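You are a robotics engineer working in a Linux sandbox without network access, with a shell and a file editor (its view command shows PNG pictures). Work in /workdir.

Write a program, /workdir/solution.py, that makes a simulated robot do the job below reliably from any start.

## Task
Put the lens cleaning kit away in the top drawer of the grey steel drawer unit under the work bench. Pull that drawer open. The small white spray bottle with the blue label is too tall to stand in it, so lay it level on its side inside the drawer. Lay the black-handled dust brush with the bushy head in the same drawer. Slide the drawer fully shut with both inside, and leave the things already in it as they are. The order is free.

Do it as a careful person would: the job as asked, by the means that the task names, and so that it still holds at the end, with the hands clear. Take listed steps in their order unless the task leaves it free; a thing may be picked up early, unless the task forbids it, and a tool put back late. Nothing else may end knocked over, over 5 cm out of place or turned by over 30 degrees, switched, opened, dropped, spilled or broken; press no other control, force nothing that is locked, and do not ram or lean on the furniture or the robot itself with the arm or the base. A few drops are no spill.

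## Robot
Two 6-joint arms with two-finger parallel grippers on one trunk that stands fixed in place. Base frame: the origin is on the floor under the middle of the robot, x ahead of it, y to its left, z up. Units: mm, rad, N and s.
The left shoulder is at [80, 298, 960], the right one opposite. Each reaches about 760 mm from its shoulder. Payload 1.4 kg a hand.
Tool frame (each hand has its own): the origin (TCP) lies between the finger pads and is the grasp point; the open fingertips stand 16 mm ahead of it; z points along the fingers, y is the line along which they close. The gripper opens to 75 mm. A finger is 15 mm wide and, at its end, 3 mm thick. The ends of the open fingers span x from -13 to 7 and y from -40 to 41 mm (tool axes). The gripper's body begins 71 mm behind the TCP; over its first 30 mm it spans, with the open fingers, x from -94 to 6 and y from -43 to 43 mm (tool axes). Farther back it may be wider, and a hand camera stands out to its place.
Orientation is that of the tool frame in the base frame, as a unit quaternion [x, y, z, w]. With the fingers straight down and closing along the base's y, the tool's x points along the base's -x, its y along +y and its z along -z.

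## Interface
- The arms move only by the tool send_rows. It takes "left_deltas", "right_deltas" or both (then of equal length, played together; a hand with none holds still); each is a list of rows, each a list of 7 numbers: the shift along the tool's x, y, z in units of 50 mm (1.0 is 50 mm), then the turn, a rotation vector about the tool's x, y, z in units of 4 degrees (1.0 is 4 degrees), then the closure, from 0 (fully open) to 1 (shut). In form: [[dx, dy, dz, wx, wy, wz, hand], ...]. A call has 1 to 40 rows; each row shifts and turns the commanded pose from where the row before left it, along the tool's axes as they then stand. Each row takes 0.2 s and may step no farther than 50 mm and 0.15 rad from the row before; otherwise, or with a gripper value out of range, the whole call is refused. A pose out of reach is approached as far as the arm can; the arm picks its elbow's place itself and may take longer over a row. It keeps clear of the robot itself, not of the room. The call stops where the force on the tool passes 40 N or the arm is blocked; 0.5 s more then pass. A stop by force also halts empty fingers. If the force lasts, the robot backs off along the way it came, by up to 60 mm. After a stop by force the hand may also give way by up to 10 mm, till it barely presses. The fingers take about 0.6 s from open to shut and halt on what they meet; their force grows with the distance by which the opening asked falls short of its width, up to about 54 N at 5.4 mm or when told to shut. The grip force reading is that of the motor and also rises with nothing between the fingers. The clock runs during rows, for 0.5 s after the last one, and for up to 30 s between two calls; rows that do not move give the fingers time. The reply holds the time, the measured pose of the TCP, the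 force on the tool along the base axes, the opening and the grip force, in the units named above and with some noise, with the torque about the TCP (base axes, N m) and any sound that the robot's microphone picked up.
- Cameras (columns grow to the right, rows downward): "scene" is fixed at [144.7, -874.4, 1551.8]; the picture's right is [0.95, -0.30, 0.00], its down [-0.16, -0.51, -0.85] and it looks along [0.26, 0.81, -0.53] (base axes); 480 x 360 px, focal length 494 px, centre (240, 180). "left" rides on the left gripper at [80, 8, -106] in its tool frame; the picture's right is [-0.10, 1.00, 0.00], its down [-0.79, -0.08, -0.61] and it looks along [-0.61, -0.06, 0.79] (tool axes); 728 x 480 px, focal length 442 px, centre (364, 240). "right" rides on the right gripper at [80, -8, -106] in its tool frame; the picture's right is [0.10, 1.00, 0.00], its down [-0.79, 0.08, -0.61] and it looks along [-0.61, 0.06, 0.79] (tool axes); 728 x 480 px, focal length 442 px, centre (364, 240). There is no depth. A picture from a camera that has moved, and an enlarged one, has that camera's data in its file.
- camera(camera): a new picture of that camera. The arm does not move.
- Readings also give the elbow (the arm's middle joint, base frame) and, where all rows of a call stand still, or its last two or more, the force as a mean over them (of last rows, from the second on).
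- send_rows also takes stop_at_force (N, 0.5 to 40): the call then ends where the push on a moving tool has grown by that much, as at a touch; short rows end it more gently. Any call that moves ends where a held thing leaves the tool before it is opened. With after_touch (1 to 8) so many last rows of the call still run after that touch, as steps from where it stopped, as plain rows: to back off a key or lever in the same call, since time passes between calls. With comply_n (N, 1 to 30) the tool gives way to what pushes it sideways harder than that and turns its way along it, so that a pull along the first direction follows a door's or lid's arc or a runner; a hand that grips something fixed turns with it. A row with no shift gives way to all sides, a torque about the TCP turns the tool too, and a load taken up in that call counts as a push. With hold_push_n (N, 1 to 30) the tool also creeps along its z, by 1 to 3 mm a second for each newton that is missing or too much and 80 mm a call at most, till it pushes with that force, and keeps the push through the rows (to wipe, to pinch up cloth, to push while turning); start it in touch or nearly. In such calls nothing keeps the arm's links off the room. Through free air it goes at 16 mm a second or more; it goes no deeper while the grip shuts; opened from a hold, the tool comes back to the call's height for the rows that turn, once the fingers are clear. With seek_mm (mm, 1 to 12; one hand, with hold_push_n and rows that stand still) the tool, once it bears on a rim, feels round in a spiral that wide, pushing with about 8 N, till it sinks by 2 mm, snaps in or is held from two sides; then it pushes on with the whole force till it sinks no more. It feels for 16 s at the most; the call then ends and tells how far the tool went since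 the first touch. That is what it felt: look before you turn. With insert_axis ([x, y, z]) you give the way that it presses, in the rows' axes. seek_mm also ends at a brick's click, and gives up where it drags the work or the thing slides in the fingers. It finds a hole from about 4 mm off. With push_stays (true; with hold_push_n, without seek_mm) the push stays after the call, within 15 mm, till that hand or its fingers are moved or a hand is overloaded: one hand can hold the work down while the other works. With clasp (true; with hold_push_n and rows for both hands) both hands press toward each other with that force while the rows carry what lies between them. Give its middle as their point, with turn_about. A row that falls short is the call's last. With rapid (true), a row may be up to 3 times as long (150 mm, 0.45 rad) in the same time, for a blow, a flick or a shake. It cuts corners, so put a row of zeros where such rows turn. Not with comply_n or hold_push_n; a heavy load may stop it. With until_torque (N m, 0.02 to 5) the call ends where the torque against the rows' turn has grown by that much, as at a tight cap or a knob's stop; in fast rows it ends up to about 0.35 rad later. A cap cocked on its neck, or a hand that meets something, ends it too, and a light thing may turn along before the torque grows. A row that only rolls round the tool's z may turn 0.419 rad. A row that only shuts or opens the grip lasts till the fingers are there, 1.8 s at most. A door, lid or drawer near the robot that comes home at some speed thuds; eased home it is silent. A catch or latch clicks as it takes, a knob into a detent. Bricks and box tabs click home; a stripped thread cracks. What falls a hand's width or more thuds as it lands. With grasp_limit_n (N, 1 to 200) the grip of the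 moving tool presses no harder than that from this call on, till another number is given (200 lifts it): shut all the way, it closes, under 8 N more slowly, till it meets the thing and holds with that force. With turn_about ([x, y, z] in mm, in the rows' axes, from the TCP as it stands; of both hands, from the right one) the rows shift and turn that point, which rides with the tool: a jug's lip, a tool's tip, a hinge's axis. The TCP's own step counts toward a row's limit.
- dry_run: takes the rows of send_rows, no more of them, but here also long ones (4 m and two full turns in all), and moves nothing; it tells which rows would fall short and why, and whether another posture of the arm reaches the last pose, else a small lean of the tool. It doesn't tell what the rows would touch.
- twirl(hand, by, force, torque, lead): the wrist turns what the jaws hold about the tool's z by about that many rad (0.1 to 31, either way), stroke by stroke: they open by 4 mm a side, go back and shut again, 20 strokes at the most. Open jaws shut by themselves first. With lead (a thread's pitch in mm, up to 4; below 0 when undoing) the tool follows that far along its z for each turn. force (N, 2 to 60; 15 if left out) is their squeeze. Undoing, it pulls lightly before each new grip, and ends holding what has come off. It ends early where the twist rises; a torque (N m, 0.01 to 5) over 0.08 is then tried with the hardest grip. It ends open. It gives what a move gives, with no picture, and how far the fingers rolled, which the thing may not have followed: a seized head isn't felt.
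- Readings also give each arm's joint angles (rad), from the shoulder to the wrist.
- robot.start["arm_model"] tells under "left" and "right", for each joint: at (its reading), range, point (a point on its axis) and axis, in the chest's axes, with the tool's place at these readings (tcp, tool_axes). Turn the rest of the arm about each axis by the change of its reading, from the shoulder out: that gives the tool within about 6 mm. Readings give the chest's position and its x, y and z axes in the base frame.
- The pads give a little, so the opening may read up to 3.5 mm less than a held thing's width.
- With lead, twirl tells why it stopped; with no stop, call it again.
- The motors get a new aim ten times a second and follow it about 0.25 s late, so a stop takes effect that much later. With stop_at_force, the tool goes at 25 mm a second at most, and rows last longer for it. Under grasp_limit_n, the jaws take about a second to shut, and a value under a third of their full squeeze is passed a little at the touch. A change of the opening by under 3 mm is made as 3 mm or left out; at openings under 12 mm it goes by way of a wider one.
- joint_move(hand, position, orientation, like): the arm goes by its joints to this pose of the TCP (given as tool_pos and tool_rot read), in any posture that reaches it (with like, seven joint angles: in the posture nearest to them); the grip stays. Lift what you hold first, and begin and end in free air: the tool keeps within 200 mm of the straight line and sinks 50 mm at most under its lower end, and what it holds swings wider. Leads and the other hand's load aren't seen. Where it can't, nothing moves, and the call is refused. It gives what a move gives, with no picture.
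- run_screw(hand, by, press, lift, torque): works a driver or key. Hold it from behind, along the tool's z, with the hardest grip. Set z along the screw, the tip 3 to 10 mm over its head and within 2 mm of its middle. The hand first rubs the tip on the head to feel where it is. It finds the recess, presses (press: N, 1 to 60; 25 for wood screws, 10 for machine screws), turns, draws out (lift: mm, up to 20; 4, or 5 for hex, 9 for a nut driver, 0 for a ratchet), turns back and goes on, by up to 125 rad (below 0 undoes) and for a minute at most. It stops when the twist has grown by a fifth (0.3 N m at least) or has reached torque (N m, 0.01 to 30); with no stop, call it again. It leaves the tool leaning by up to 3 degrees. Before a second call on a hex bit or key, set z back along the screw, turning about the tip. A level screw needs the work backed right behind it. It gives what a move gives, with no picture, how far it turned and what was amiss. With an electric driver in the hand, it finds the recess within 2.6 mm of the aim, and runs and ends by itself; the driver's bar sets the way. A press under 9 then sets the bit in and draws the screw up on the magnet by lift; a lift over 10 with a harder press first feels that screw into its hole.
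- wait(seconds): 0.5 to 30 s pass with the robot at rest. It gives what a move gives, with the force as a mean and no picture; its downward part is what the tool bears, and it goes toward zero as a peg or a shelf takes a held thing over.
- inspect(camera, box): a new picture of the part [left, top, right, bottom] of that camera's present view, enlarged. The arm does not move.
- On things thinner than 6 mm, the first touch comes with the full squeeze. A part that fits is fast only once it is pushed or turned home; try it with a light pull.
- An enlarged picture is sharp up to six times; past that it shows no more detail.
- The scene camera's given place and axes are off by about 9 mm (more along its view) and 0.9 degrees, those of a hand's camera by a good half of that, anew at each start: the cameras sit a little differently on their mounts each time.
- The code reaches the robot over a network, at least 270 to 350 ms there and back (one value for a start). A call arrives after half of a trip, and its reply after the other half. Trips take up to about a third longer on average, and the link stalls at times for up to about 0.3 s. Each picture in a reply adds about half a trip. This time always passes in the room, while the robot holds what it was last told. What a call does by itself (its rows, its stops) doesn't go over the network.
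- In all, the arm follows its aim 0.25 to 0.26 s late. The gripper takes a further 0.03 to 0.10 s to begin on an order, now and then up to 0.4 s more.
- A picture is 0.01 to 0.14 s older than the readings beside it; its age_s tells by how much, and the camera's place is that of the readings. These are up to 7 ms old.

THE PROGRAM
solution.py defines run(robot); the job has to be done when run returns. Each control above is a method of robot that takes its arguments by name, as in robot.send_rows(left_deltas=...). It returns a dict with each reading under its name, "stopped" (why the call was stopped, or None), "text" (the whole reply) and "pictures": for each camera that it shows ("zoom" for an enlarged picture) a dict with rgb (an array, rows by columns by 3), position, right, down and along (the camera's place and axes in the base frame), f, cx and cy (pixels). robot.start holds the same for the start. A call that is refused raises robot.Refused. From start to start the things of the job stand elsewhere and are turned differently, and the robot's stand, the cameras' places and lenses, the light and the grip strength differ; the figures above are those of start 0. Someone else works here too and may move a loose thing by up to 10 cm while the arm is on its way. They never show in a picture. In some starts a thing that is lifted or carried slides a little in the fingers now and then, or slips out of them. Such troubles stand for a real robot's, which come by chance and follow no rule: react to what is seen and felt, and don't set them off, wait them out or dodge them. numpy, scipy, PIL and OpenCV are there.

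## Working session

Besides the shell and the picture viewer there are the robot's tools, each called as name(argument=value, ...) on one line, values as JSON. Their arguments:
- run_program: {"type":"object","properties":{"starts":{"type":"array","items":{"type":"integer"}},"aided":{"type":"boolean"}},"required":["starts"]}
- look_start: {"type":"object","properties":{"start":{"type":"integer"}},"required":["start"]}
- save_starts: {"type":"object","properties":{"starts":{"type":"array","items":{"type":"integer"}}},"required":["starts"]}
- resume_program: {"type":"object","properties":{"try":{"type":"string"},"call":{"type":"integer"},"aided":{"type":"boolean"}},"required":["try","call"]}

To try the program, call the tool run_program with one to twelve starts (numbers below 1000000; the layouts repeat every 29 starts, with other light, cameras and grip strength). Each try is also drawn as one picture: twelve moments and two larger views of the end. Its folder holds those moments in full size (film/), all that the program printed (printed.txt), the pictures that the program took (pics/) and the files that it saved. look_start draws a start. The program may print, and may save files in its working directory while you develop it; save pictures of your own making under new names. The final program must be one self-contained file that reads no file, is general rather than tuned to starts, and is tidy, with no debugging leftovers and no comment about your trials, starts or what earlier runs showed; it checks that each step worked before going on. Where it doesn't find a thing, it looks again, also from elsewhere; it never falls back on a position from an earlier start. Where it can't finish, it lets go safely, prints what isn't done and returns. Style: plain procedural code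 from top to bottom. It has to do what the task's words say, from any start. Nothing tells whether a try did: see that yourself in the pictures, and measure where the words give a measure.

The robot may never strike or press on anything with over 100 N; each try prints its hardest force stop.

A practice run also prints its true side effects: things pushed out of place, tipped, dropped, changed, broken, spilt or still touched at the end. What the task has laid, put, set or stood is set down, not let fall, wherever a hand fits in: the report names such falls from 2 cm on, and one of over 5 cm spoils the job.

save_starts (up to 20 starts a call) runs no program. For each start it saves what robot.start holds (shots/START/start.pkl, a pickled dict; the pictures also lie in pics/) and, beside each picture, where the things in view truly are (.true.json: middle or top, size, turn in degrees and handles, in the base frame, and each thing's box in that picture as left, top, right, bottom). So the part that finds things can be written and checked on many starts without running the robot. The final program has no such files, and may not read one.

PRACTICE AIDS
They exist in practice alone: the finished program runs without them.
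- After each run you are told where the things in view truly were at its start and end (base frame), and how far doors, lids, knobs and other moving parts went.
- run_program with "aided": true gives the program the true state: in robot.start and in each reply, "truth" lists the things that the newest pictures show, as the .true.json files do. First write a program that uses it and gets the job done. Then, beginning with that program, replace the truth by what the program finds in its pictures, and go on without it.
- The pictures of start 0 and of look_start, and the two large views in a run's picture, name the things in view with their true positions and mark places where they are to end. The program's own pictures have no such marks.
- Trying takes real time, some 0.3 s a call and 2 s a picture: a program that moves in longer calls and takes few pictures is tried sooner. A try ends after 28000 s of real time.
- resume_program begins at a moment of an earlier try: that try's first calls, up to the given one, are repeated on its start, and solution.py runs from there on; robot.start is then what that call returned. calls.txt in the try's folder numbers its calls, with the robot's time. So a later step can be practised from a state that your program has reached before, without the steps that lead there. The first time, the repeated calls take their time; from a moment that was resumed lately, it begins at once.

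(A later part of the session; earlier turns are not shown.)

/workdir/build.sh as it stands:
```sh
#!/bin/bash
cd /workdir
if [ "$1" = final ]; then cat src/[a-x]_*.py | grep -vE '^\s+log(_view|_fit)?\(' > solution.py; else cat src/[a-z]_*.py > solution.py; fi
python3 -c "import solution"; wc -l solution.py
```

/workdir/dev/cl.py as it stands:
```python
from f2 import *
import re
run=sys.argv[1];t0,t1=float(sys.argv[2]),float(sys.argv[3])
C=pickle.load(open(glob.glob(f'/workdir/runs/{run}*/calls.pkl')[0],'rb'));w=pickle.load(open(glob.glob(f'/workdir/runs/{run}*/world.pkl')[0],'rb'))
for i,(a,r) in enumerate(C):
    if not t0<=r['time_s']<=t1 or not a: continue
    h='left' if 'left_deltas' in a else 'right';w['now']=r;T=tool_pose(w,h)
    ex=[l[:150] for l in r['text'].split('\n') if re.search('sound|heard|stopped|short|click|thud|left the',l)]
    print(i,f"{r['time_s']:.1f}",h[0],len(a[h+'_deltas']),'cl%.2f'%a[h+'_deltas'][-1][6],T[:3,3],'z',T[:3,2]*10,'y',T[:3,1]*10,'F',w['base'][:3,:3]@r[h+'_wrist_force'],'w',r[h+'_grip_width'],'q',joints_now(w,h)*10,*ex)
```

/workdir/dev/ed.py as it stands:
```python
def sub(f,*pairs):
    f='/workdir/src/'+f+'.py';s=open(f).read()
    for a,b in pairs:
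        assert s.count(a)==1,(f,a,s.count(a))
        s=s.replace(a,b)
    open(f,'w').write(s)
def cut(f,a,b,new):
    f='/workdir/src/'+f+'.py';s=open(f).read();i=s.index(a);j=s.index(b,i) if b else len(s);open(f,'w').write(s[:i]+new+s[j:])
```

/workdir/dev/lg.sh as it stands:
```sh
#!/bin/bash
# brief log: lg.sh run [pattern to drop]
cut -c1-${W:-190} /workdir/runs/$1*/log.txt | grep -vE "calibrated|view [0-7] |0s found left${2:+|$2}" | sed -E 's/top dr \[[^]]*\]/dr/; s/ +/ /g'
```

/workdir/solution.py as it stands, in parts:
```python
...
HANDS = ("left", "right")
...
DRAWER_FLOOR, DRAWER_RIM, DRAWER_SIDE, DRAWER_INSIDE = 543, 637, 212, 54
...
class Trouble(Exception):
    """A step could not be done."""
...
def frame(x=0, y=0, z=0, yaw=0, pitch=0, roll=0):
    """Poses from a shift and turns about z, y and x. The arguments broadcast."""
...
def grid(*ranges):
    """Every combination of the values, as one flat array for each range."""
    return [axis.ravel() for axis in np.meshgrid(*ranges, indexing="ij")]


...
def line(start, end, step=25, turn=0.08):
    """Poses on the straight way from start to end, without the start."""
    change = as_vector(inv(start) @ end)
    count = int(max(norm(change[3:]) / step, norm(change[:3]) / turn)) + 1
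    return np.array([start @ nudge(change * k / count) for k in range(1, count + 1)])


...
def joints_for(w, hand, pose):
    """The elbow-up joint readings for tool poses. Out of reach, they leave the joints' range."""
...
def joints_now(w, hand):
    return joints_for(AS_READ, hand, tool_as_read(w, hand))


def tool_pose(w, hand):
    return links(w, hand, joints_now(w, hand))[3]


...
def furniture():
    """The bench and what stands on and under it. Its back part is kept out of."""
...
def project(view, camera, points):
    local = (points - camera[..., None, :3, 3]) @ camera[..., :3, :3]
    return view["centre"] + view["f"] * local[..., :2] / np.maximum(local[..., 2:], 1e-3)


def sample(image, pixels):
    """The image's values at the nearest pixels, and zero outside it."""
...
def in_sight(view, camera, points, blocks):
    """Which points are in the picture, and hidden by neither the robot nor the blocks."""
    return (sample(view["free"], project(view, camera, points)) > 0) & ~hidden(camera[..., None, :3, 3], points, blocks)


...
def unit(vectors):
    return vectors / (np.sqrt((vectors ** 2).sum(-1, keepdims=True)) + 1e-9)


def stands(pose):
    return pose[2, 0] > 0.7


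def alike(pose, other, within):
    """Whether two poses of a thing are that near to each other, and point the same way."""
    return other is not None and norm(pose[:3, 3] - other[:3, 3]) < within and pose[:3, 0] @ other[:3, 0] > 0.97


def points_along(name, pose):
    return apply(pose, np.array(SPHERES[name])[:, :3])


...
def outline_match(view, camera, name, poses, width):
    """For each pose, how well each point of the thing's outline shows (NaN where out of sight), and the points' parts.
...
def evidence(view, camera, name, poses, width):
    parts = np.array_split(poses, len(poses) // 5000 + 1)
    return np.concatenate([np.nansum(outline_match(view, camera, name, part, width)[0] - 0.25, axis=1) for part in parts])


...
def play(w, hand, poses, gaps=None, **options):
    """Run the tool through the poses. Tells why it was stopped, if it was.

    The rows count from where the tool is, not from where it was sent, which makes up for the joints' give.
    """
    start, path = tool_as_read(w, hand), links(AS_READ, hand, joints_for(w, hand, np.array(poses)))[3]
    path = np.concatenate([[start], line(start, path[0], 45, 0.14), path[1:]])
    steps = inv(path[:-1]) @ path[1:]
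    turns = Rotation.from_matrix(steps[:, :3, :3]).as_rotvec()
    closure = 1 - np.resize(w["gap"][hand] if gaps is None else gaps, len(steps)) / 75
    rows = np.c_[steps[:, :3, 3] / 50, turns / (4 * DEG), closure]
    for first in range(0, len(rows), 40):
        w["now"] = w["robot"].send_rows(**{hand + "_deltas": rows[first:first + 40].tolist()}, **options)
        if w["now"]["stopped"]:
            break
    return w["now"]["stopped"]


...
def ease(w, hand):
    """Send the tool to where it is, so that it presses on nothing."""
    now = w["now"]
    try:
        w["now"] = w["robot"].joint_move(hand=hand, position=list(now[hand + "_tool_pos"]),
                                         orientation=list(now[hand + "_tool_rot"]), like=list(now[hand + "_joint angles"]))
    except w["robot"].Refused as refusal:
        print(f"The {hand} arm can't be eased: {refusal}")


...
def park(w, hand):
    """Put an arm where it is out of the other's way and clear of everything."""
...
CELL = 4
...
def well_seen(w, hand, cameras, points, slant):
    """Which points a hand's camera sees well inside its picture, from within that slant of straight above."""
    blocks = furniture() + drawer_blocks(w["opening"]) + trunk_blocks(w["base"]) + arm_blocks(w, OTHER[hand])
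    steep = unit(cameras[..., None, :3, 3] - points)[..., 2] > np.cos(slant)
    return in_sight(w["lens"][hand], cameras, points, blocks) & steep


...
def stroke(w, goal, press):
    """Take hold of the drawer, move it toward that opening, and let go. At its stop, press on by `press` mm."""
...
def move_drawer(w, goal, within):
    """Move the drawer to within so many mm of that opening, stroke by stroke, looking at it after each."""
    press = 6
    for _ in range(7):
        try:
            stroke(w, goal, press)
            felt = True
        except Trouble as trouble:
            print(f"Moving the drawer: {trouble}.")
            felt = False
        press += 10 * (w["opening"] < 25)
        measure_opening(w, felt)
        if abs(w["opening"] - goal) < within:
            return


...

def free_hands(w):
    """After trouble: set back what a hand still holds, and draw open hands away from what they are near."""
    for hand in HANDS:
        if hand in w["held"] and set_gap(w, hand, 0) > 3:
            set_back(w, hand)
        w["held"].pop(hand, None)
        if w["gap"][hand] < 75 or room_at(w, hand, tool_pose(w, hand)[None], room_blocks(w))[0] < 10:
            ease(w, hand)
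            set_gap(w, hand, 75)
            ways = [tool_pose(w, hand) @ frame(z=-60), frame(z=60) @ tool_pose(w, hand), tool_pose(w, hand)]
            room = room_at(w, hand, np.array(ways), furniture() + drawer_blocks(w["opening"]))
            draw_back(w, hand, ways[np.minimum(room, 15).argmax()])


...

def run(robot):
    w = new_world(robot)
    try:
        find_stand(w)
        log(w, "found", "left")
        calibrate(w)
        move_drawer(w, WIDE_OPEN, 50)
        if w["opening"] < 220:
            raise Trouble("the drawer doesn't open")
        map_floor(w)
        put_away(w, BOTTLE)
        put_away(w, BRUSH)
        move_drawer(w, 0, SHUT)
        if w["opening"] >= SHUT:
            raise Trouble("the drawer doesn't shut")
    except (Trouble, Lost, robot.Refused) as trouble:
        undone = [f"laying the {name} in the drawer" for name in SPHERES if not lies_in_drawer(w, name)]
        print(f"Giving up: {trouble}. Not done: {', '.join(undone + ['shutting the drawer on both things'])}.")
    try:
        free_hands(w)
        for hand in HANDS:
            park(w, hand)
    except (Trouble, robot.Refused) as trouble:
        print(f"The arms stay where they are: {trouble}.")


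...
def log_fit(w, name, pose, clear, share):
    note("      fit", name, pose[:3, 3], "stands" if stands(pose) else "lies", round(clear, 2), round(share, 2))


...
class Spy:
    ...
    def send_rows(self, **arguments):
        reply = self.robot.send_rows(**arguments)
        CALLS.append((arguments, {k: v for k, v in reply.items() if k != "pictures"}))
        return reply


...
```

```bash
cd /workdir && cat src/b_edges.py src/c_bench.py; cat dev/vw.py
```

```text
# ---------------------------------------------------------------- pictures and edges

DARK_LINE, BRIGHT_SIDE, GREY_SIDE, WOOD_SIDE = range(4)
FINGER_INNER = [(-9.5, 37.5, 10.1), (-27.8, 37.5, -16.1), (-37.5, 37.5, -31.5)]
FINGER_OUTER = [(7.4, 40.1, 10), (7.4, 42.7, -7), (7.4, 48.7, -25.3), (7.4, 56.2, -42.3)]


def read_picture(name, picture):
    """A view: the picture, its camera as read, and its log brightness, warmth and green tint."""
    camera = np.eye(4)
    axes = np.stack([picture["right"], picture["down"], picture["along"]], 1)
    camera[:3, :3], camera[:3, 3] = Rotation.from_matrix(axes).as_matrix(), picture["position"]
    colour = np.log(cv2.GaussianBlur(picture["rgb"].astype(np.float32), (0, 0), 0.8) + 8)
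    light, warmth = colour.mean(2), cv2.GaussianBlur(colour[..., 0] - colour[..., 2], (0, 0), 0.7)
    tint = cv2.GaussianBlur(1.5 * (colour[..., 1] - light), (0, 0), 0.7)
    return {"name": name, "read": camera, "f": picture["f"], "centre": np.array([picture["cx"], picture["cy"]]) - 0.5,
            "colour": colour, "light": light, "warmth": warmth, "tones": np.dstack([light, warmth, tint]),
            "free": np.ones(light.shape, np.uint8)}


def project(view, camera, points):
    local = (points - camera[..., None, :3, 3]) @ camera[..., :3, :3]
    return view["centre"] + view["f"] * local[..., :2] / np.maximum(local[..., 2:], 1e-3)


def sample(image, pixels):
    """The image's values at the nearest pixels, and zero outside it."""
    x, y = np.moveaxis(np.rint(np.clip(pixels, -1, 9999)).astype(int), -1, 0)
    inside = (x >= 0) & (y >= 0) & (x < image.shape[1]) & (y < image.shape[0])
    values = image[y * inside, x * inside]
    values[~inside] = 0
    return values


def edge(start, end, count, inward, kind):
    """Rows of point, direction, inward direction and kind along a straight edge."""
    direction = np.subtract(end, start) / norm(np.subtract(end, start))
    return [np.r_[point, direction, inward, kind] for point in np.linspace(start, end, count)]


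def label_edges(x, z):
    right, left = LABEL_SPAN
    rows = edge((x, right, z - 6), (x, right, z + 6), 3, (0, 1, 0), BRIGHT_SIDE)
    rows += edge((x, left, z - 6), (x, left, z + 6), 3, (0, -1, 0), BRIGHT_SIDE)
    for side in (-1, 1):
        rows += edge((x, right + 7, z + 12 * side), (x, left - 7, z + 12 * side), 4, (0, 0, -side), BRIGHT_SIDE)
    return rows


def furniture_edges():
    """The bench's edge, and the outline, gaps and labels of the shut drawers."""
    rows = edge((BENCH_EDGE, -340, BENCH_UNDER), (BENCH_EDGE, 500, BENCH_UNDER), 36, (0, 0, 1), WOOD_SIDE)
    for side in (-1, 1):
        rows += edge((FRONT, side * HALF_WIDTH, 100), (FRONT, side * HALF_WIDTH, 620), 14, (0, -side, 0), GREY_SIDE)
        for z in GAP_HEIGHTS:
            rows += edge((FRONT, side * 105, z), (FRONT, side * 225, z), 7, (0, 0, 1), DARK_LINE)
    for z in LABEL_HEIGHTS:
        rows += label_edges(FRONT, z)
    return np.array(rows)


def finger_edges():
    """The outline of the open fingers, in the tool's frame."""
    rows = []
    for side in (-1, 1):
        for outline, inward in ((FINGER_INNER, side), (FINGER_OUTER, -side)):
            points = np.multiply(outline, (1, side, 1))
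            for start, end in zip(points, points[1:]):
                rows += edge(start, end, 7, (0, inward, 0), GREY_SIDE)[:-1]
    return np.array(rows)


def in_sight(view, camera, points, blocks):
    """Which points are in the picture, and hidden by neither the robot nor the blocks."""
    return (sample(view["free"], project(view, camera, points)) > 0) & ~hidden(camera[..., None, :3, 3], points, blocks)


def edge_profiles(view, camera, edges, reach):
    """For each edge point: its pixel, its normal, and how like that edge the picture is along the normal."""
    points = edges[:, :3]
    pixels = project(view, camera, points)
    along = project(view, camera, points + edges[:, 3:6]) - pixels
    along /= norm(along, axis=1, keepdims=True) + 1e-9
    normal = along[:, ::-1] * (-1, 1)
    normal *= np.sign(((project(view, camera, points + edges[:, 6:9]) - pixels) * normal).sum(1, keepdims=True))
    steps = np.arange(-reach - 3, reach + 3.1, 0.5)
    patch = (pixels[:, None, None] + steps[:, None, None] * normal[:, None, None]
             + np.arange(-2, 3)[:, None] * along[:, None, None])
    light, warmth = (map_coordinates(view[key], [patch[..., 1], patch[..., 0]], order=1, mode="nearest").mean(2)
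                     for key in ("light", "warmth"))
    brighter, warmer = light[:, 8:-4] - light[:, 4:-8], warmth[:, 8:-4] - warmth[:, 4:-8]
    darker = np.minimum(light[:, :-12], light[:, 12:]) - light[:, 6:-6]
    likeness = np.stack([4 * darker, 2 * brighter, 1.5 * abs(brighter) - 4 * warmer, brighter + 2 * warmer])
    return pixels, normal, likeness[edges[:, 9].astype(int), np.arange(len(edges))]


def edge_peaks(pixels, normal, likeness):
    """Where on its normal each edge is likest, and whether it shows there at all."""
    rows, best = np.arange(len(likeness)), np.clip(likeness.argmax(1), 1, likeness.shape[1] - 2)
    before, peak, after = (likeness[rows, best + k] for k in (-1, 0, 1))
    between = np.clip((before - after) / (2 * np.minimum(before - 2 * peak + after, -1e-6)), -1, 1)
    offset = (best + between - likeness.shape[1] // 2) / 2
    return pixels + offset[:, None] * normal, peak > 0.2


def search_edges(view, camera_at, edges, profiles, spread, rng, start=0):
    """The correction, within about that spread of zero, that lays the edges best on their profiles."""
    pixels, normal, likeness = profiles
    centre = start + np.zeros(len(spread))
    slopes = np.array([((project(view, camera_at(centre + step), edges[:, :3]) - pixels) * normal).sum(1)
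                       for step in np.diag(spread) / 20]) * 20
    likeness = np.pad(np.clip(likeness, 0, 0.8), ((0, 0), (1, 1))).astype(np.float32)
    reach = (likeness.shape[1] - 1) / 4
    origin = centre / spread
    tries = origin + rng.normal(size=(6000, len(spread))) * min(1.0, reach / 1.5 / norm(slopes, axis=0).mean())
    for blur in np.geomspace(reach / 5, max(reach / 30, 0.6), 6):
        width = int(blur * 2) * 2 + 1
        smooth = cv2.GaussianBlur(cv2.dilate(likeness, np.ones((1, width), np.uint8)), (0, 0), blur, sigmaY=0.01)
        index = np.clip(np.rint(2 * ((tries - origin) @ slopes + reach)), 0, likeness.shape[1] - 1).astype(int)
        score = smooth[np.arange(len(edges)), index].sum(1) - 0.3 * (tries ** 2).sum(1)
        best = tries[np.argsort(-score)[:80]]
        scatter = rng.multivariate_normal(0 * origin, np.cov(best.T), 3000)
        tries = np.concatenate([best, best[rng.integers(80, size=3000)] + 0.5 * scatter])
    return best[0] * spread


def robust(misses):
    return np.sign(misses) * np.sqrt(np.log1p(misses ** 2))


def fit_mount(views, mount, rng):
    """The true place of a hand camera on its gripper, from the open fingers in its views."""
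    edges, spread = finger_edges(), np.array([0.006] * 3 + [3.5] * 3)
    change = np.zeros(6)
    for reach in (45, 12, 3):
        each = [edge_profiles(view, mount @ nudge(change), edges, reach) for view in views]
        profiles = each[0][0], each[0][1], np.mean([np.minimum(one[2], 1.5) for one in each], 0)
        if reach > 3:
            change = search_edges(views[0], lambda c: mount @ nudge(c), edges, profiles, spread, rng, change)
    seen, shows = edge_peaks(*profiles)

    def misses(c):
        return ((project(views[0], mount @ nudge(c), edges[:, :3]) - seen) * profiles[1]).sum(1)[shows]

    change = least_squares(lambda c: np.r_[robust(misses(c)), c / spread], change, x_scale=spread).x
    return mount @ nudge(change) if (abs(misses(change)) < 2).sum() > 0.6 * len(edges) else mount


# ---------------------------------------------------------------- finding the furniture

SCENE_SPREAD = np.array([0.6 * DEG] * 3 + [5, 5, 9])
VIEW_SPREAD = np.array([0.2 * DEG] * 3 + [1.5] * 3)
FINGER_CORNERS = [(8, 0, 16), (-11, 0, 14), (8, 3, 16), (-11, 3, 14), (-38, 0, -31), (-94, 0, -68), (8, 0, -71),
                  (8, 19, -42), (8, 30, -71), (-94, 22, -71)]
BALL = frame(0, 0, 0, *grid(np.arange(0, 360, 30) * DEG, np.arange(-75, 76, 30) * DEG))[:, :3, 0]


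def camera_of(w, view, more=np.zeros(6)):
    """The true pose of a view's camera, as far as it is known, with its carrier nudged by `more`."""
    name = view["name"]
    carrier = links(w, name, view["joints"])[3] if name in HANDS else w["base"] @ view["read"]
    return carrier @ nudge(more) @ w["mount"][name] @ nudge(w["error"][name][-6:])


def mask_out(view, camera, points, border=0):
    """Mark the outline of a solid with these points as hiding what is behind it."""
    points = points[(points - camera[:3, 3]) @ camera[:3, 2] > 15]
    if len(points) > 2:
        outline = cv2.convexHull(project(view, camera, points).astype(np.int32))
        cv2.fillConvexPoly(view["free"], outline, 0)
        cv2.polylines(view["free"], [outline], True, 0, 2 * border + 1)


def box_points(*spans):
    return np.stack(grid(*(np.linspace(*span, 9) for span in spans)), 1)


def mask_gripper(view, mount, gap):
    finger = np.array(FINGER_CORNERS) + (0, gap / 2, 0)
    for part in (finger, finger * (1, -1, 1), box_points((-94, 10), (-60, 60), (-100, -66))):
        mask_out(view, mount, part, 6)


def make_view(w, name, picture):
    """A view of the picture, in which the robot's own parts are masked."""
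    view = read_picture(name, picture)
    if name in HANDS:
        view["joints"] = joints_for(AS_READ, name, view["read"] @ inv(w["drawn_mount"][name]))
        mask_gripper(view, w["mount"][name], w["now"][name + "_grip_width"])
    camera = camera_of(w, view)
    for hand in set(HANDS) - {name}:
        for centre, radius in zip(*arm_spheres(w, hand, joints_now(w, hand), w["now"][hand + "_grip_width"])):
            mask_out(view, camera, centre + BALL * (radius + 14))
    mask_out(view, camera, apply(w["base"], box_points((-100, 165), (-435, 435), (790, 885))))
    mask_out(view, camera, apply(w["base"], box_points((-80, 80), (-80, 80), (0, 800))))
    return view


def bench_edge_guesses(w, views):
    """Headings and distances of the likeliest lines with bench wood behind them and none before."""
    headings, distances = np.arange(0, 360, 2) * DEG, np.arange(0, 800, 10)
    heading, away = grid(headings, distances)
    lines = w["base"] @ frame(yaw=heading) @ frame(away)
    y, offset = grid(np.arange(-900, 901, 60), (15, 40, 90))
    score = np.zeros(len(lines))
    for view in views:
        camera, rgb = camera_of(w, view), np.exp(cv2.GaussianBlur(view["colour"], (0, 0), 2))
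        yellow = (rgb[..., 0] + rgb[..., 1]) / 2 - rgb[..., 2]
        low, high = np.percentile(yellow, (10, 92))
        wood = np.clip((yellow - low) / (high - low), 0.3, 1) * view["free"]
        on, off = (sample(wood, project(view, camera, apply(lines, np.c_[sign * offset, y, 0 * y + z])))
                   for sign, z in ((1, BENCH_TOP), (-1, BENCH_TOP - 20)))
        score += ((on - off) * (on * off > 0)).sum(1) * (1 if view["name"] == "scene" else 0.6)
    guesses = []
    for _ in range(3):
        best = score.argmax()
        guesses.append(lines[best])
        score[(np.cos(heading - heading[best]) > np.cos(25 * DEG)) & (abs(away - away[best]) < 150)] = -np.inf
    return guesses


def unit_guesses(w, views, edge_line):
    """The likeliest places along that line for the unit's grey front, as poses of the bench frame."""
    along = np.arange(-1000, 1001, 20)
    places = edge_line @ frame(-BENCH_EDGE, along)
    y, z = grid(np.r_[-200:201:50, 270, 310, 350, -380], np.arange(150, 601, 50))
    points, sign = np.c_[0 * y + FRONT, y, z], np.where(abs(y) < HALF_WIDTH, 1, -1)
    score = np.zeros(len(places))
    for view in views:
        cameras = inv(places) @ camera_of(w, view)
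        warmth = cv2.GaussianBlur(view["warmth"], (0, 0), 3)
        grey = np.clip((np.percentile(warmth, 12) + 0.13 - warmth) / 0.08, -1, 1) * (view["free"] > 0)
        score += (sample(grey, project(view, cameras, points)) * sign * in_sight(view, cameras, points, furniture()[:1])).sum(1)
    guesses = []
    for _ in range(3):
        best = score.argmax()
        guesses.append(places[best])
        score[abs(along - along[best]) < 130] = -np.inf
    return guesses


def match_edges(w, view, edges, spread):
    """One search for the edges in a view: how many points of the drawers show, the camera, and the matches."""
    change = np.zeros(6)
    for reach in (90, 30, 9, 3) if spread[0] > DEG else (30, 9, 3):
        camera = camera_of(w, view, change)
        visible = edges[in_sight(view, camera, edges[:, :3], solids(w))]
        if len(visible) < 12:
            return 0, None, None
        profiles = edge_profiles(view, camera, visible, reach)
        if reach > 3:
            change = search_edges(view, lambda c: camera_of(w, view, c), visible, profiles, spread, w["rng"], change)
    seen, shows = edge_peaks(*profiles)
    shows &= norm(seen - profiles[0], axis=1) < 1.8
    found = shows[visible[:, 9] != WOOD_SIDE]
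    return found.sum() * (found.sum() > 0.5 * len(found)), camera, (visible[shows, :3], seen[shows], profiles[1][shows])


def lock_on(w, view, edges, turn, shift, tries):
    """Measure a view's camera pose by the edges, if it is within about that turn and shift of the expected one.

    Tells how many points of the drawers show. The view gets the pose, and weights for deviations from it.
    """
    spread = np.repeat((turn, shift), 3)
    count, camera, matches = max((match_edges(w, view, edges, spread) for _ in range(tries)), key=lambda one: one[0])
    if count < 28:
        return 0
    points, seen, normal = matches

    def misses(change):
        miss = ((project(view, camera @ nudge(change), points) - seen) * normal).sum(1)
        return np.r_[1.5 * robust(miss), change / spread / 3]

    fit = least_squares(misses, np.zeros(6), x_scale=spread)
    view["camera"] = camera @ nudge(fit.x)
    view["weights"] = np.linalg.cholesky(inv(inv(fit.jac.T @ fit.jac) + np.diag(VIEW_SPREAD ** 2))).T
    return count


def misfit(w, view):
    return view["weights"] @ as_vector(inv(view["camera"]) @ camera_of(w, view))


def adjust(w):
    """Fit the robot's stand and the errors of arms and cameras to the measured views. Tells how unlikely the fit is.

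    In their starting postures, the tools are within some millimetres of where they read.
    """
    base = w["base"]
    spread = np.r_[10, 10, DEG, SCENE_SPREAD, ARM_SPREAD, ARM_SPREAD]

    def misses(values):
        stand, scene, left, right = np.split(values * spread, (3, 9, 24))
        w["base"] = frame(stand[0], stand[1], yaw=stand[2]) @ base
        w["error"] = {"scene": scene, "left": left, "right": right}
        parts = [values[:3] / 10, values[3:]]
        for hand, q in w["home"].items():
            off = (inv(w["base"]) @ links(w, hand, q)[3] - links(AS_READ, hand, q)[3])[:3, 3]
            parts.append((off + (0, 0, 3)) / (4, 7, 3))
        for view in w["views"]:
            miss = misfit(w, view)
            parts.append(miss / (1 + (miss @ miss / 40) ** 2) ** 0.125)
        return np.concatenate(parts)

    values = np.concatenate([(0, 0, 0)] + [w["error"][name] for name in ("scene",) + HANDS]) / spread
    return np.sum(misses(least_squares(misses, values, max_nfev=12, ftol=1e-3).x) ** 2)


def find_furniture(w, views):
    """Set the bench frame from these views. Tells whether the drawer unit was seen for certain."""
    edges, best = furniture_edges(), (25, None)
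    for edge_line in bench_edge_guesses(w, views):
        for place in unit_guesses(w, views, edge_line):
            trial = dict(w, base=inv(place) @ w["base"], views=[])
            counts = []
            for view in map(dict, views):
                count = lock_on(trial, view, edges, 2.5 * DEG, 35, 2)
                if count:
                    trial["views"].append(view)
                    counts.append(count)
            if sum(counts) > best[0]:
                best = max(best, (sum(counts) - adjust(trial), trial), key=lambda one: one[0])
        if best[0] > 70:
            break
    w.update(best[1] or {})
    return best[1] is not None


def new_world(robot):
    w = {"robot": robot, "now": robot.start, "base": np.eye(4), "rng": np.random.default_rng(0),
         "error": dict(AS_READ["error"], scene=np.zeros(6)), "mount": {"scene": np.eye(4)}, "drawn_mount": {},
         "lens": {}, "home": {}, "gap": {}, "parked": {}, "views": [], "opening": 0, "things": {}, "held": {},
         "disturbed": set()}
    for hand in HANDS:
        view = read_picture(hand, robot.start["pictures"][hand])
        w["home"][hand], w["gap"][hand] = joints_now(w, hand), 75
        w["drawn_mount"][hand] = inv(tool_as_read(w, hand)) @ view["read"]
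        w["mount"][hand] = fit_mount([view], w["drawn_mount"][hand], w["rng"])
        mask_gripper(view, w["mount"][hand], 75)
        w["lens"][hand] = dict(view, free=cv2.erode(view["free"], np.ones((31, 31), np.uint8), borderValue=0))
    return w
from f2 import *
import functools
@functools.lru_cache(2)
def load(run):
    K=pickle.load(open(f'/workdir/runs/{run}/views.pkl','rb'))
    tb=inv(benchT({'top drawer':[t for k in K for t in k['truth'] if t['name']=='top drawer' and 'handles' in t][0]}))
    for k in K:
        k['tbase']=tb
        k['picture']['rgb']=cv2.imdecode(k['picture']['rgb'],1)
        if 'error' not in k:
            f='/workdir/dev/full%s.pkl'%run.split('start')[1]
            k.update(pickle.load(open(f,'rb')) if os.path.exists(f) else dict(error=dict(AS_READ['error'],scene=np.zeros(6))))
    return K
def view_of(k):
    k.setdefault('disturbed',set(SPHERES))
    w=dict(k,rng=np.random.default_rng(0),things=dict(k['things']));v=make_view(w,k['name'],k['picture']);v['truth']=k['truth'];v['surfaces']=surface_tones(w,v);return w,v
def dline(im,v,cam,a,b,col):
    X=np.linspace(a,b,20);X=X[(X-cam[:3,3])@cam[:3,2]>20]
    if len(X)>1: cv2.polylines(im,[np.clip(project(v,cam,X)*16,-1e6,1e6).astype(np.int32)],False,col,1,cv2.LINE_AA,4)
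def overlay(k,g=0.7):
    w,v=view_of(k);cam=camera_of(w,v);im=big(k['picture'],1,g)
    for t in [t for t in k['truth'] if 'centre' in t]:
        c=apply(w['base'],[t['centre']])[0];yaw=t.get('yaw',0)*DEG+np.arctan2(w['base'][1,0],w['base'][0,0])
        if t['name']=='dust brush': d=np.array([np.cos(yaw),np.sin(yaw),0]);dline(im,v,cam,c-86*d,c+86*d,(0,255,0))
        if t['name']=='lens cleaner spray' and t['tilt']<20: dline(im,v,cam,c-[0,0,61],c+[0,0,82],(0,255,0))
    o=w['opening']
    for a,b in boxedges((FRONT-o,-HALF_WIDTH,533),(DRAWER_INSIDE-o,HALF_WIDTH,DRAWER_RIM))+[((DRAWER_INSIDE-o,s*DRAWER_SIDE,z),(-25,s*DRAWER_SIDE,z)) for s in(-1,1) for z in(DRAWER_FLOOR,DRAWER_RIM)]+[((-25,-360,740),(-25,600,740))]: dline(im,v,cam,np.array(a,float),np.array(b,float),(255,0,0))
    return cv2.resize(im,(728,480)) if k['name']=='scene' else im
if __name__=='__main__':
    ims=[]
    for a in sys.argv[2:]:
        run,ix=a.split(':');K=load(run);ims+=[overlay(K[i]) for i in eval('['+ix+']')]
    save('a',ims,int(sys.argv[1]))
```

```bash
cd /workdir/dev && export OMP_NUM_THREADS=1 && grep -n "def save" -A6 util.py; grep -B3 "closed in.*None" ../runs/01[89]*/log.txt | grep view | awk '{print $1,$3}'; python3 vw.py 3 019_start113:24 019_start111:15 018_start103:15 019_start109:16 019_start118:15 018_start98:16
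```

```text
28:def save(n,ims,cols=None):
29-    if isinstance(ims,list):
30-        cols=cols or len(ims);ims=list(ims)
31-        while len(ims)%cols: ims.append(ims[0]*0)
32-        ims=np.vstack([np.hstack(ims[i:i+cols]) for i in range(0,len(ims),cols)])
33-    cv2.imwrite('/workdir/dev/'+n+'.png',ims[...,::-1])
34-def loadpic(f):
../runs/018_start103/log.txt- 16
../runs/018_start103/log.txt- 18
../runs/018_start107/log.txt- 18
../runs/018_start98/log.txt- 16
../runs/018_start98/log.txt- 18
../runs/019_start109/log.txt- 20
../runs/019_start111/log.txt- 17
../runs/019_start111/log.txt- 19
../runs/019_start113/log.txt- 24
../runs/019_start113/log.txt- 26
../runs/019_start118/log.txt- 15
```

```bash
cd /workdir/dev && export OMP_NUM_THREADS=1 && python3 vw.py 3 019_start113:24 019_start111:17 018_start103:16 019_start109:20 019_start118:15 018_start98:16
```

```text
(no output)
```

View /workdir/dev/a.png

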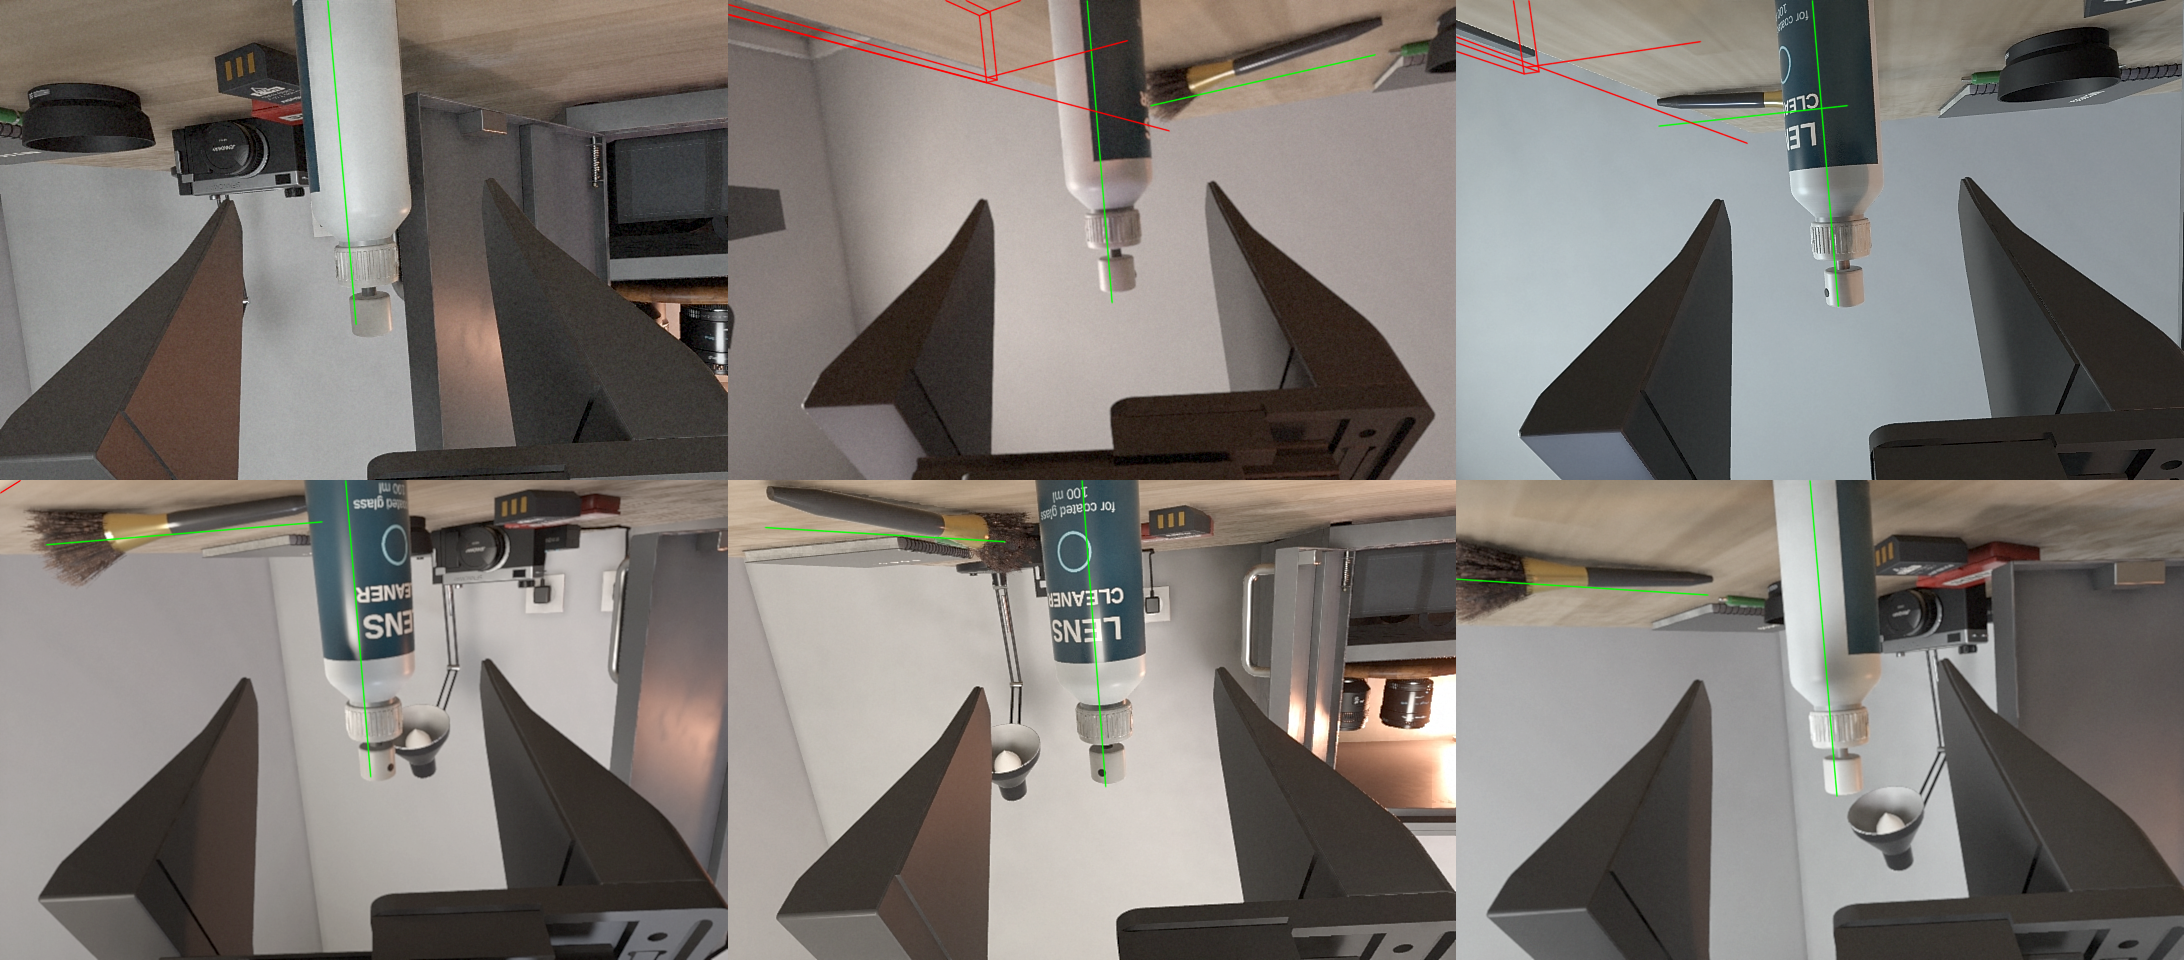

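```bash
cd /workdir && ./build.sh final && awk 'length>120{print FILENAME":"FNR": "length": "$0}' src/[a-x]_*.py | grep -v "log(" ; python3 -m pyflakes solution.py 2>&1 | head; python3 -m pycodestyle --version; grep -n "log" solution.py
```

```text
1581 solution.py
src/c_bench.py:87: 128:         score += (sample(grey, project(view, cameras, points)) * sign * in_sight(view, cameras, points, furniture()[:1])).sum(1)
src/c_things.py:85: 121:         pixels.append(project(view, np.eye(4), rim + outward * step[:, None] + near * bulge[:, None]).astype(np.float32))
src/c_things.py:100: 122:     return np.concatenate([np.nansum(outline_match(view, camera, name, part, width)[0] - 0.25, axis=1) for part in parts])
src/c_things.py:118: 130:     matches, part = outline_match(view, camera, name, pose @ frame(*grid(*[np.array((-0.5, 0, 0.5)) * finest] * 3)), 0.7 * finest)
src/c_things.py:158: 124:     merits = [(clear - 0.3 + 0.1 * stands(pose) + 0.1 * alike(pose, expected, 35)) * share * (clear > least and share > 0.6)
src/d_motion.py:70: 123:                                          orientation=list(now[hand + "_tool_rot"]), like=list(now[hand + "_joint angles"]))
src/e_looking.py:29: 132:     heading, roll, tilt, away = w["rng"].uniform((0, 0, 0, distances[0]), (2 * np.pi, 2 * np.pi, slant, distances[1]), (20000, 4)).T
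src/e_looking.py:37: 124:     score = (100 * well_seen(w, hand, cameras, points[::len(points) // 120 + 1], slant).mean(1) + 0.3 * np.minimum(room, 55)
src/e_looking.py:95: 123:     """Look closely at a thing till it shows where it was expected, and note its place; if it doesn't, forget its place."""
src/e_looking.py:97: 121:         points = np.concatenate([points_along(name, frame(*shift) @ pose) for shift in zip(*grid((-20, 20), (-20, 20)))])
src/e_looking.py:134: 121:     x, y = np.meshgrid(np.arange(DRAWER_INSIDE - w["opening"], 45, CELL), np.arange(-DRAWER_SIDE, DRAWER_SIDE + 1, CELL),
src/e_looking.py:154: 134:     taken = cv2.morphologyEx(taken.astype(np.uint8), cv2.MORPH_OPEN, patch) | cv2.erode((~seen).astype(np.uint8), patch, iterations=2)
src/f_steps.py:92: 125:             play(w, hand, line(tool_pose(w, hand), frame(path[-1, 0, 3] - tool_pose(w, hand)[0, 3]) @ tool_pose(w, hand), 8))
src/f_steps.py:178: 138:     score = np.where(score > 0, np.minimum(score, 30), -np.inf) - awkward - norm(joints_for(w, hand, tools) - joints_now(w, hand), axis=1)
python3.13: No module named pyflakes
273:    """A view: the picture, its camera as read, and its log brightness, warmth and green tint."""
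277:    colour = np.log(cv2.GaussianBlur(picture["rgb"].astype(np.float32), (0, 0), 0.8) + 8)
392:    return np.sign(misses) * np.sqrt(np.log1p(misses ** 2))
1120:    taken = cv2.morphologyEx(taken.astype(np.uint8), cv2.MORPH_OPEN, patch) | cv2.erode((~seen).astype(np.uint8), patch, iterations=2)
python3.13: No module named pycodestyle
```

```bash
cd /workdir/dev && python3 - <<'E'
exec(open('ed.py').read())
sub('c_bench',("""        score += (sample(grey, project(view, cameras, points)) * sign * in_sight(view, cameras, points, furniture()[:1])).sum(1)
""","""        visible = in_sight(view, cameras, points, furniture()[:1])
        score += (sample(grey, project(view, cameras, points)) * sign * visible).sum(1)
"""),
("""def new_world(robot):
""",'''def new_world(robot):
    """What is known before the robot has looked around."""
'''))
sub('c_things',("""        pixels.append(project(view, np.eye(4), rim + outward * step[:, None] + near * bulge[:, None]).astype(np.float32))
""","""        points = rim + outward * step[:, None] + near * bulge[:, None]
        pixels.append(project(view, np.eye(4), points).astype(np.float32))
"""),
("""    parts = np.array_split(poses, len(poses) // 5000 + 1)
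    return np.concatenate([np.nansum(outline_match(view, camera, name, part, width)[0] - 0.25, axis=1) for part in parts])
""",'''    """How much the view speaks for the thing in each of the poses."""
    batches = np.array_split(poses, len(poses) // 5000 + 1)
    matches = np.concatenate([outline_match(view, camera, name, batch, width)[0] for batch in batches])
    return np.nansum(matches - 0.25, axis=1)
'''),
("""    matches, part = outline_match(view, camera, name, pose @ frame(*grid(*[np.array((-0.5, 0, 0.5)) * finest] * 3)), 0.7 * finest)
""","""    shifts = np.array((-0.5, 0, 0.5)) * finest
    matches, part = outline_match(view, camera, name, pose @ frame(*grid(shifts, shifts, shifts)), 0.7 * finest)
"""),
("""    merits = [(clear - 0.3 + 0.1 * stands(pose) + 0.1 * alike(pose, expected, 35)) * share * (clear > least and share > 0.6)
              + 0.001 * clear * share for pose, clear, share in fits]
    pose, clear, share = fits[np.argmax(merits)]
    log_fit(w, name, pose, clear, share)
    return pose if clear > least and share > 0.6 else None
""","""    log_fit(w, name, *max(fits, key=lambda fit: fit[1] * fit[2]))
    found = [((clear - 0.3 + 0.1 * stands(pose) + 0.1 * alike(pose, expected, 35)) * share, pose)
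             for pose, clear, share in fits if clear > least and share > 0.6]
    return max(found, key=lambda one: one[0])[1] if found else None
"""))
sub('d_motion',("""    now = w["now"]
    try:
        w["now"] = w["robot"].joint_move(hand=hand, position=list(now[hand + "_tool_pos"]),
                                         orientation=list(now[hand + "_tool_rot"]), like=list(now[hand + "_joint angles"]))
""","""    position, orientation, joints = (list(w["now"][hand + key]) for key in ("_tool_pos", "_tool_rot", "_joint angles"))
    try:
        w["now"] = w["robot"].joint_move(hand=hand, position=position, orientation=orientation, like=joints)
"""),
("""        w["now"] = w["robot"].send_rows(**{hand + "_deltas": rows[first:first + 40].tolist()}, **options)
""","""        try:
            w["now"] = w["robot"].send_rows(**{hand + "_deltas": rows[first:first + 40].tolist()}, **options)
        except w["robot"].Refused as refusal:
            raise Trouble(f"a move of the {hand} arm was refused ({refusal})") from refusal
"""))
sub('e_looking',("""    heading, roll, tilt, away = w["rng"].uniform((0, 0, 0, distances[0]), (2 * np.pi, 2 * np.pi, slant, distances[1]), (20000, 4)).T
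""","""    heading, roll = w["rng"].uniform(0, 2 * np.pi, (2, len(aims)))
    tilt, away = w["rng"].uniform(0, slant, len(aims)), w["rng"].uniform(*distances, len(aims))
"""),
("""    score = (100 * well_seen(w, hand, cameras, points[::len(points) // 120 + 1], slant).mean(1) + 0.3 * np.minimum(room, 55)
             - 0.04 * away - 2 * norm(q - joints_now(w, hand), axis=1) + variety * np.min(novelty + [0 * away + 3], 0)
             - 40 * (unit(cameras[:, :3, 3] - points.mean(0)) @ axis) ** 2)
""","""    share = well_seen(w, hand, cameras, points[::len(points) // 120 + 1], slant).mean(1)
    endwise = (unit(cameras[:, :3, 3] - points.mean(0)) @ axis) ** 2
    score = (100 * share + 0.3 * np.minimum(room, 55) + variety * np.min(novelty + [0 * away + 3], 0)
             - 0.04 * away - 2 * norm(q - joints_now(w, hand), axis=1) - 40 * endwise)
"""),
('''    """Look closely at a thing till it shows where it was expected, and note its place; if it doesn't, forget its place."""
    for _ in range(3):
        points = np.concatenate([points_along(name, frame(*shift) @ pose) for shift in zip(*grid((-20, 20), (-20, 20)))])
''','''    """Look closely at a thing till two views agree, and note its place. If none do, forget its place."""
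    for _ in range(3):
        points = points_along(name, frame(*grid((-20, 20), (-20, 20))) @ pose).reshape(-1, 3)
'''),
("""    x, y = np.meshgrid(np.arange(DRAWER_INSIDE - w["opening"], 45, CELL), np.arange(-DRAWER_SIDE, DRAWER_SIDE + 1, CELL),
                       indexing="ij")
""","""    x, y = np.meshgrid(np.arange(DRAWER_INSIDE - w["opening"], 45, CELL),
                       np.arange(-DRAWER_SIDE, DRAWER_SIDE + 1, CELL), indexing="ij")
"""),
("""    taken = cv2.morphologyEx(taken.astype(np.uint8), cv2.MORPH_OPEN, patch) | cv2.erode((~seen).astype(np.uint8), patch, iterations=2)
""","""    taken = cv2.morphologyEx(taken.astype(np.uint8), cv2.MORPH_OPEN, patch)
    taken |= cv2.erode((~seen).astype(np.uint8), patch, iterations=2)
"""))
sub('f_steps',("""            play(w, hand, line(tool_pose(w, hand), frame(path[-1, 0, 3] - tool_pose(w, hand)[0, 3]) @ tool_pose(w, hand), 8))
""","""            here = tool_pose(w, hand)
            play(w, hand, line(here, frame(path[-1, 0, 3] - here[0, 3]) @ here, 8))
"""),
("""    score = np.where(score > 0, np.minimum(score, 30), -np.inf) - awkward - norm(joints_for(w, hand, tools) - joints_now(w, hand), axis=1)
""","""    score = np.where(score > 0, np.minimum(score, 30), -np.inf)
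    score -= awkward + norm(joints_for(w, hand, tools) - joints_now(w, hand), axis=1)
"""),
("""    for _ in range(7):
        try:
            stroke(""","""    for _ in range(9):
        try:
            stroke("""))
sub('g_run',("""    except (Trouble, Lost, robot.Refused) as trouble:
""","""    except (Trouble, Lost) as trouble:
"""),
("""    try:
        free_hands(w)
        for hand in HANDS:
            park(w, hand)
    except (Trouble, robot.Refused) as trouble:
        print(f"The arms stay where they are: {trouble}.")
""","""    if w["views"]:
        stand_clear(w)
"""),
("""def run(robot):
""",'''def stand_clear(w):
    """Let go of everything, and take both arms out of the way."""
    try:
        free_hands(w)
        for hand in HANDS:
            park(w, hand)
    except Trouble as trouble:
        print(f"The arms stay where they are: {trouble}.")


def run(robot):
'''))
E
cd .. && ./build.sh final && awk 'length>120' solution.py && cat > dev/lint.py <<'E'
import ast,sys,builtins
src=open('/workdir/solution.py').read();t=ast.parse(src)
loads={n.id for n in ast.walk(t) if isinstance(n,ast.Name) and isinstance(n.ctx,ast.Load)}
top=set()
for n in t.body:
    if isinstance(n,(ast.FunctionDef,ast.ClassDef)): top.add(n.name)
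    elif isinstance(n,(ast.Import,ast.ImportFrom)): top|={(a.asname or a.name) for a in n.names}
    elif isinstance(n,ast.Assign):
        for tg in n.targets: top|={m.id for m in ast.walk(tg) if isinstance(m,ast.Name)}
print('unused top',top-loads)
for f in t.body:
    if isinstance(f,ast.FunctionDef):
        st={n.id for n in ast.walk(f) if isinstance(n,ast.Name) and isinstance(n.ctx,ast.Store)}|{a.arg for n in ast.walk(f) if isinstance(n,ast.arguments) for a in n.args+[x for x in(n.vararg,n.kwarg) if x]}|{n.name for n in ast.walk(f) if isinstance(n,(ast.FunctionDef,ast.ExceptHandler)) and n is not f}
        ld={n.id for n in ast.walk(f) if isinstance(n,ast.Name) and isinstance(n.ctx,ast.Load)}
        if st-ld-{'_'}: print(f.name,'unused',st-ld-{'_'})
        if ld-st-top-set(dir(builtins)): print(f.name,'undefined',ld-st-top-set(dir(builtins)))
        if st&top: print(f.name,'shadows',st&top)
E
python3 dev/lint.py
```

```text
1599 solution.py
unused top {'run'}
```

```bash
cd /workdir/dev && grep -l "left the tool" ../runs/*/printed.txt ../runs/*/log.txt 2>/dev/null; for r in 017_start90 019_start109 016_start15; do echo == $r; ./lg.sh $r 'creep|fit' | sed -E 's/ F \[[^]]*\]//' | grep -B4 -A3 TROUBLE | cut -c1-150| head -24; done
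```

```text
../runs/012_start1/printed.txt
../runs/017_start90/printed.txt
../runs/019_start109/printed.txt
../runs/012_start1/log.txt
../runs/014_start5/log.txt
../runs/016_start15/log.txt
../runs/017_start90/log.txt
../runs/019_start109/log.txt
== 017_start90
 view 15 left dr 313.1 lens c [ 39.2 103.7 801. ] 0 dust b [ 78.8 -45.2 756. ] 0
169s closed in left [ 0.1 -5.1 -2. ] w 74.9
181s gripped left [-0.3 0.7 -0.1] w 39.2
186s berth left 31.0 [-156. -10. 563.] -90.0 w 39.0
191s TROUBLE left the left arm was stopped (stopped in row 8 (left hand): the held thing left the tool) w 16.0 stopped in row 8 (left hand): the held 
204s TROUBLE left the left arm was stopped (stopped in row 40 (left hand): the held thing left the tool) w 0.0 stopped in row 40 (left hand): the held
 view 16 left dr 313.1 lens c [ 8.6 180.6 801. ] 0 dust b [ 78.8 -45.2 756. ] 0
 view 17 left dr 313.1 lens c [ 8.6 180.6 801. ] 0 dust b [ 78.8 -45.2 756. ] 0
225s examined left spray bottle [ 1.8 -1.2 -0.3] w 75.0
== 019_start109
344s closed in left [-3.2 0.9 0.5] w 75.0
360s touched left -0.5 w 53.9
364s gripped left [ 0.9 -1.8 -1. ] w 14.5
368s berth left 19.2 [-97. 10. 553.] -90.0 w 14.3
372s TROUBLE left the left arm was stopped (stopped in row 5 (left hand): the held thing left the tool) w 0.0 stopped in row 5 (left hand): the held t
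 view 26 left dr 314.2 lens c [-160.9 53.5 563. ] 90 dust b [ 62.6 -65.1 755. ] 36
 view 27 left dr 314.2 lens c [-160.9 53.5 563. ] 90 dust b [ 62.6 -65.1 755. ] 36
397s examined left dust brush [ 2.8 1.5 -0. ] w 75.0
== 016_start15
167s plan right spray bottle 8.4 along 0.0 tilt -25.0 lean 0.0 off 0.0 w 75.1
 view 15 right dr 314.2 lens c [126.4 151.7 801. ] 0 dust b [ 34. -64.6 756. ] 0
175s closed in right [-1.3 -1.1 3.1] w 75.1
187s gripped right [ 2.2 -0.7 0.9] w 38.9
193s TROUBLE left the spray bottle isn't between the fingers w 74.9 stopped in row 2 (right hand): the held thing left the tool; the commanded pose is
203s BLOCKED right [-11.3 -20.4 -67.3] w 22.7
214s BLOCKED right [ -9.5 -21. -66.4] w 22.7
```

```bash
cd /workdir/dev && export OMP_NUM_THREADS=1 && python3 cl.py 017_start90 180 212 | cut -c1-200; ./lg.sh 014_start5 'creep|fit' | sed -E 's/ F \[[^]]*\]//' | grep -B4 -A3 "left the tool" | cut -c1-150| head -12;  ./lg.sh 012_start1/ 'creep|fit' | sed -E 's/ F \[[^]]*\]//' | grep -B4 -A3 "left the tool" | cut -c1-150| head -12
```

```text
43 181.1 l 3 cl1.00 [ 38.9 106.9 804. ] z [ 8.8  3.2 -3.4] y [-3.4  9.4  0. ] F [-3.7 -1.   1. ] w 39.2 q [-5.3 12.9  9.5 -3.   0.6 -0.3]
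44 183.4 l 2 cl1.00 [ 36.1 105.3 805.6] z [ 8.8  3.2 -3.6] y [-3.4  9.4  0. ] F [ 8.1  2.3 -2.9] w 39.2 q [-5.3 12.7  9.6 -2.7  0.6 -0.3]
45 185.1 l 4 cl1.00 [ 33.9 105.3 825.6] z [ 8.7  3.2 -3.8] y [-3.4  9.4  0. ] F [ 7.   1.1 -4.4] w 39.2 q [-5.3 12.2  9.7 -2.1  0.6 -0.3]
46 186.4 l 2 cl1.00 [ 38.6 106.6 842.4] z [ 8.8  3.2 -3.4] y [-3.4  9.4  0. ] F [10.2  3.2 -4.9] w 39.0 q [-5.3 12.   9.7 -2.3  0.6 -0.3]
47 191.1 l 40 cl1.00 [-36.9 104.6 879.3] z [ 6.7  4.4 -6. ] y [-6.1  7.8 -1.2] F [0.1 0.4 0. ] w 16.0 q [-5.2  9.3 11.2  2.1  2.3 -3.3] stopped in row 8 (left hand): the held thing left the tool; the 
48 192.6 l 3 cl1.00 [-36.8 104.6 879.3] z [ 6.7  4.4 -6. ] y [-6.1  7.8 -1.2] F [0.5 0.6 0.2] w 16.0 q [-5.2  9.3 11.2  2.1  2.3 -3.3]
49 204.0 l 40 cl1.00 [  6.5 167.8 910.2] z [ 8.2  4.3 -3.7] y [-5.   8.6 -1. ] F [ 1.   0.4 -0.5] w 0.0 q [-4.3 10.5  9.5 -0.3  1.  -1.5] stopped in row 40 (left hand): the held thing left the tool; t
50 205.5 l 3 cl1.00 [  6.5 168.  910. ] z [ 8.2  4.3 -3.7] y [-5.   8.6 -0.9] F [-0.6  0.1  0.3] w 0.0 q [-4.3 10.5  9.5 -0.3  1.  -1.5]
51 208.5 l 3 cl0.00 [  6.5 168.  910. ] z [ 8.2  4.3 -3.7] y [-5.   8.6 -0.9] F [-1.7 -1.  -0.7] w 75.0 q [-4.3 10.5  9.5 -0.3  1.  -1.5]
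52 210.0 l 3 cl0.00 [-10.2 160.1 908.8] z [ 8.2  4.3 -3.9] y [-5.   8.6 -0.9] F [7.5 3.3 0.3] w 75.0 q [-4.4  9.7 11.1 -0.9  1.  -1.5]
53 211.5 l 3 cl0.00 [-27.1 152.  924.6] z [ 8.2  4.4 -3.8] y [-5.   8.6 -0.9] F [ 0.9  0.9 -0.8] w 75.0 q [-4.4  8.6 12.5 -1.3  1.1 -1.5]
316s again right dust brush 100 100 w 74.9
316s closed in right [0. 0. 0.] w 74.9
330s touched right 2.7 w 53.5
334s gripped right [ 5.2 -0. 5.2] w 13.2
339s TROUBLE left the dust brush isn't between the fingers w 74.9 stopped in row 4 (right hand): the held thing left the tool; the commanded pose is n
 view 17 right dr 312.8 lens c [-172.9 35.5 563. ] 90 dust b [ 208.7 -132.7 749. ] 108
354s survey right 0.0 ['spray bottle', 'dust brush'] w 74.9
354s TROUBLE left no hand can reach the dust brush w 74.9cut: '/workdir/runs/012_start1/*/log.txt': No such file or directory
```

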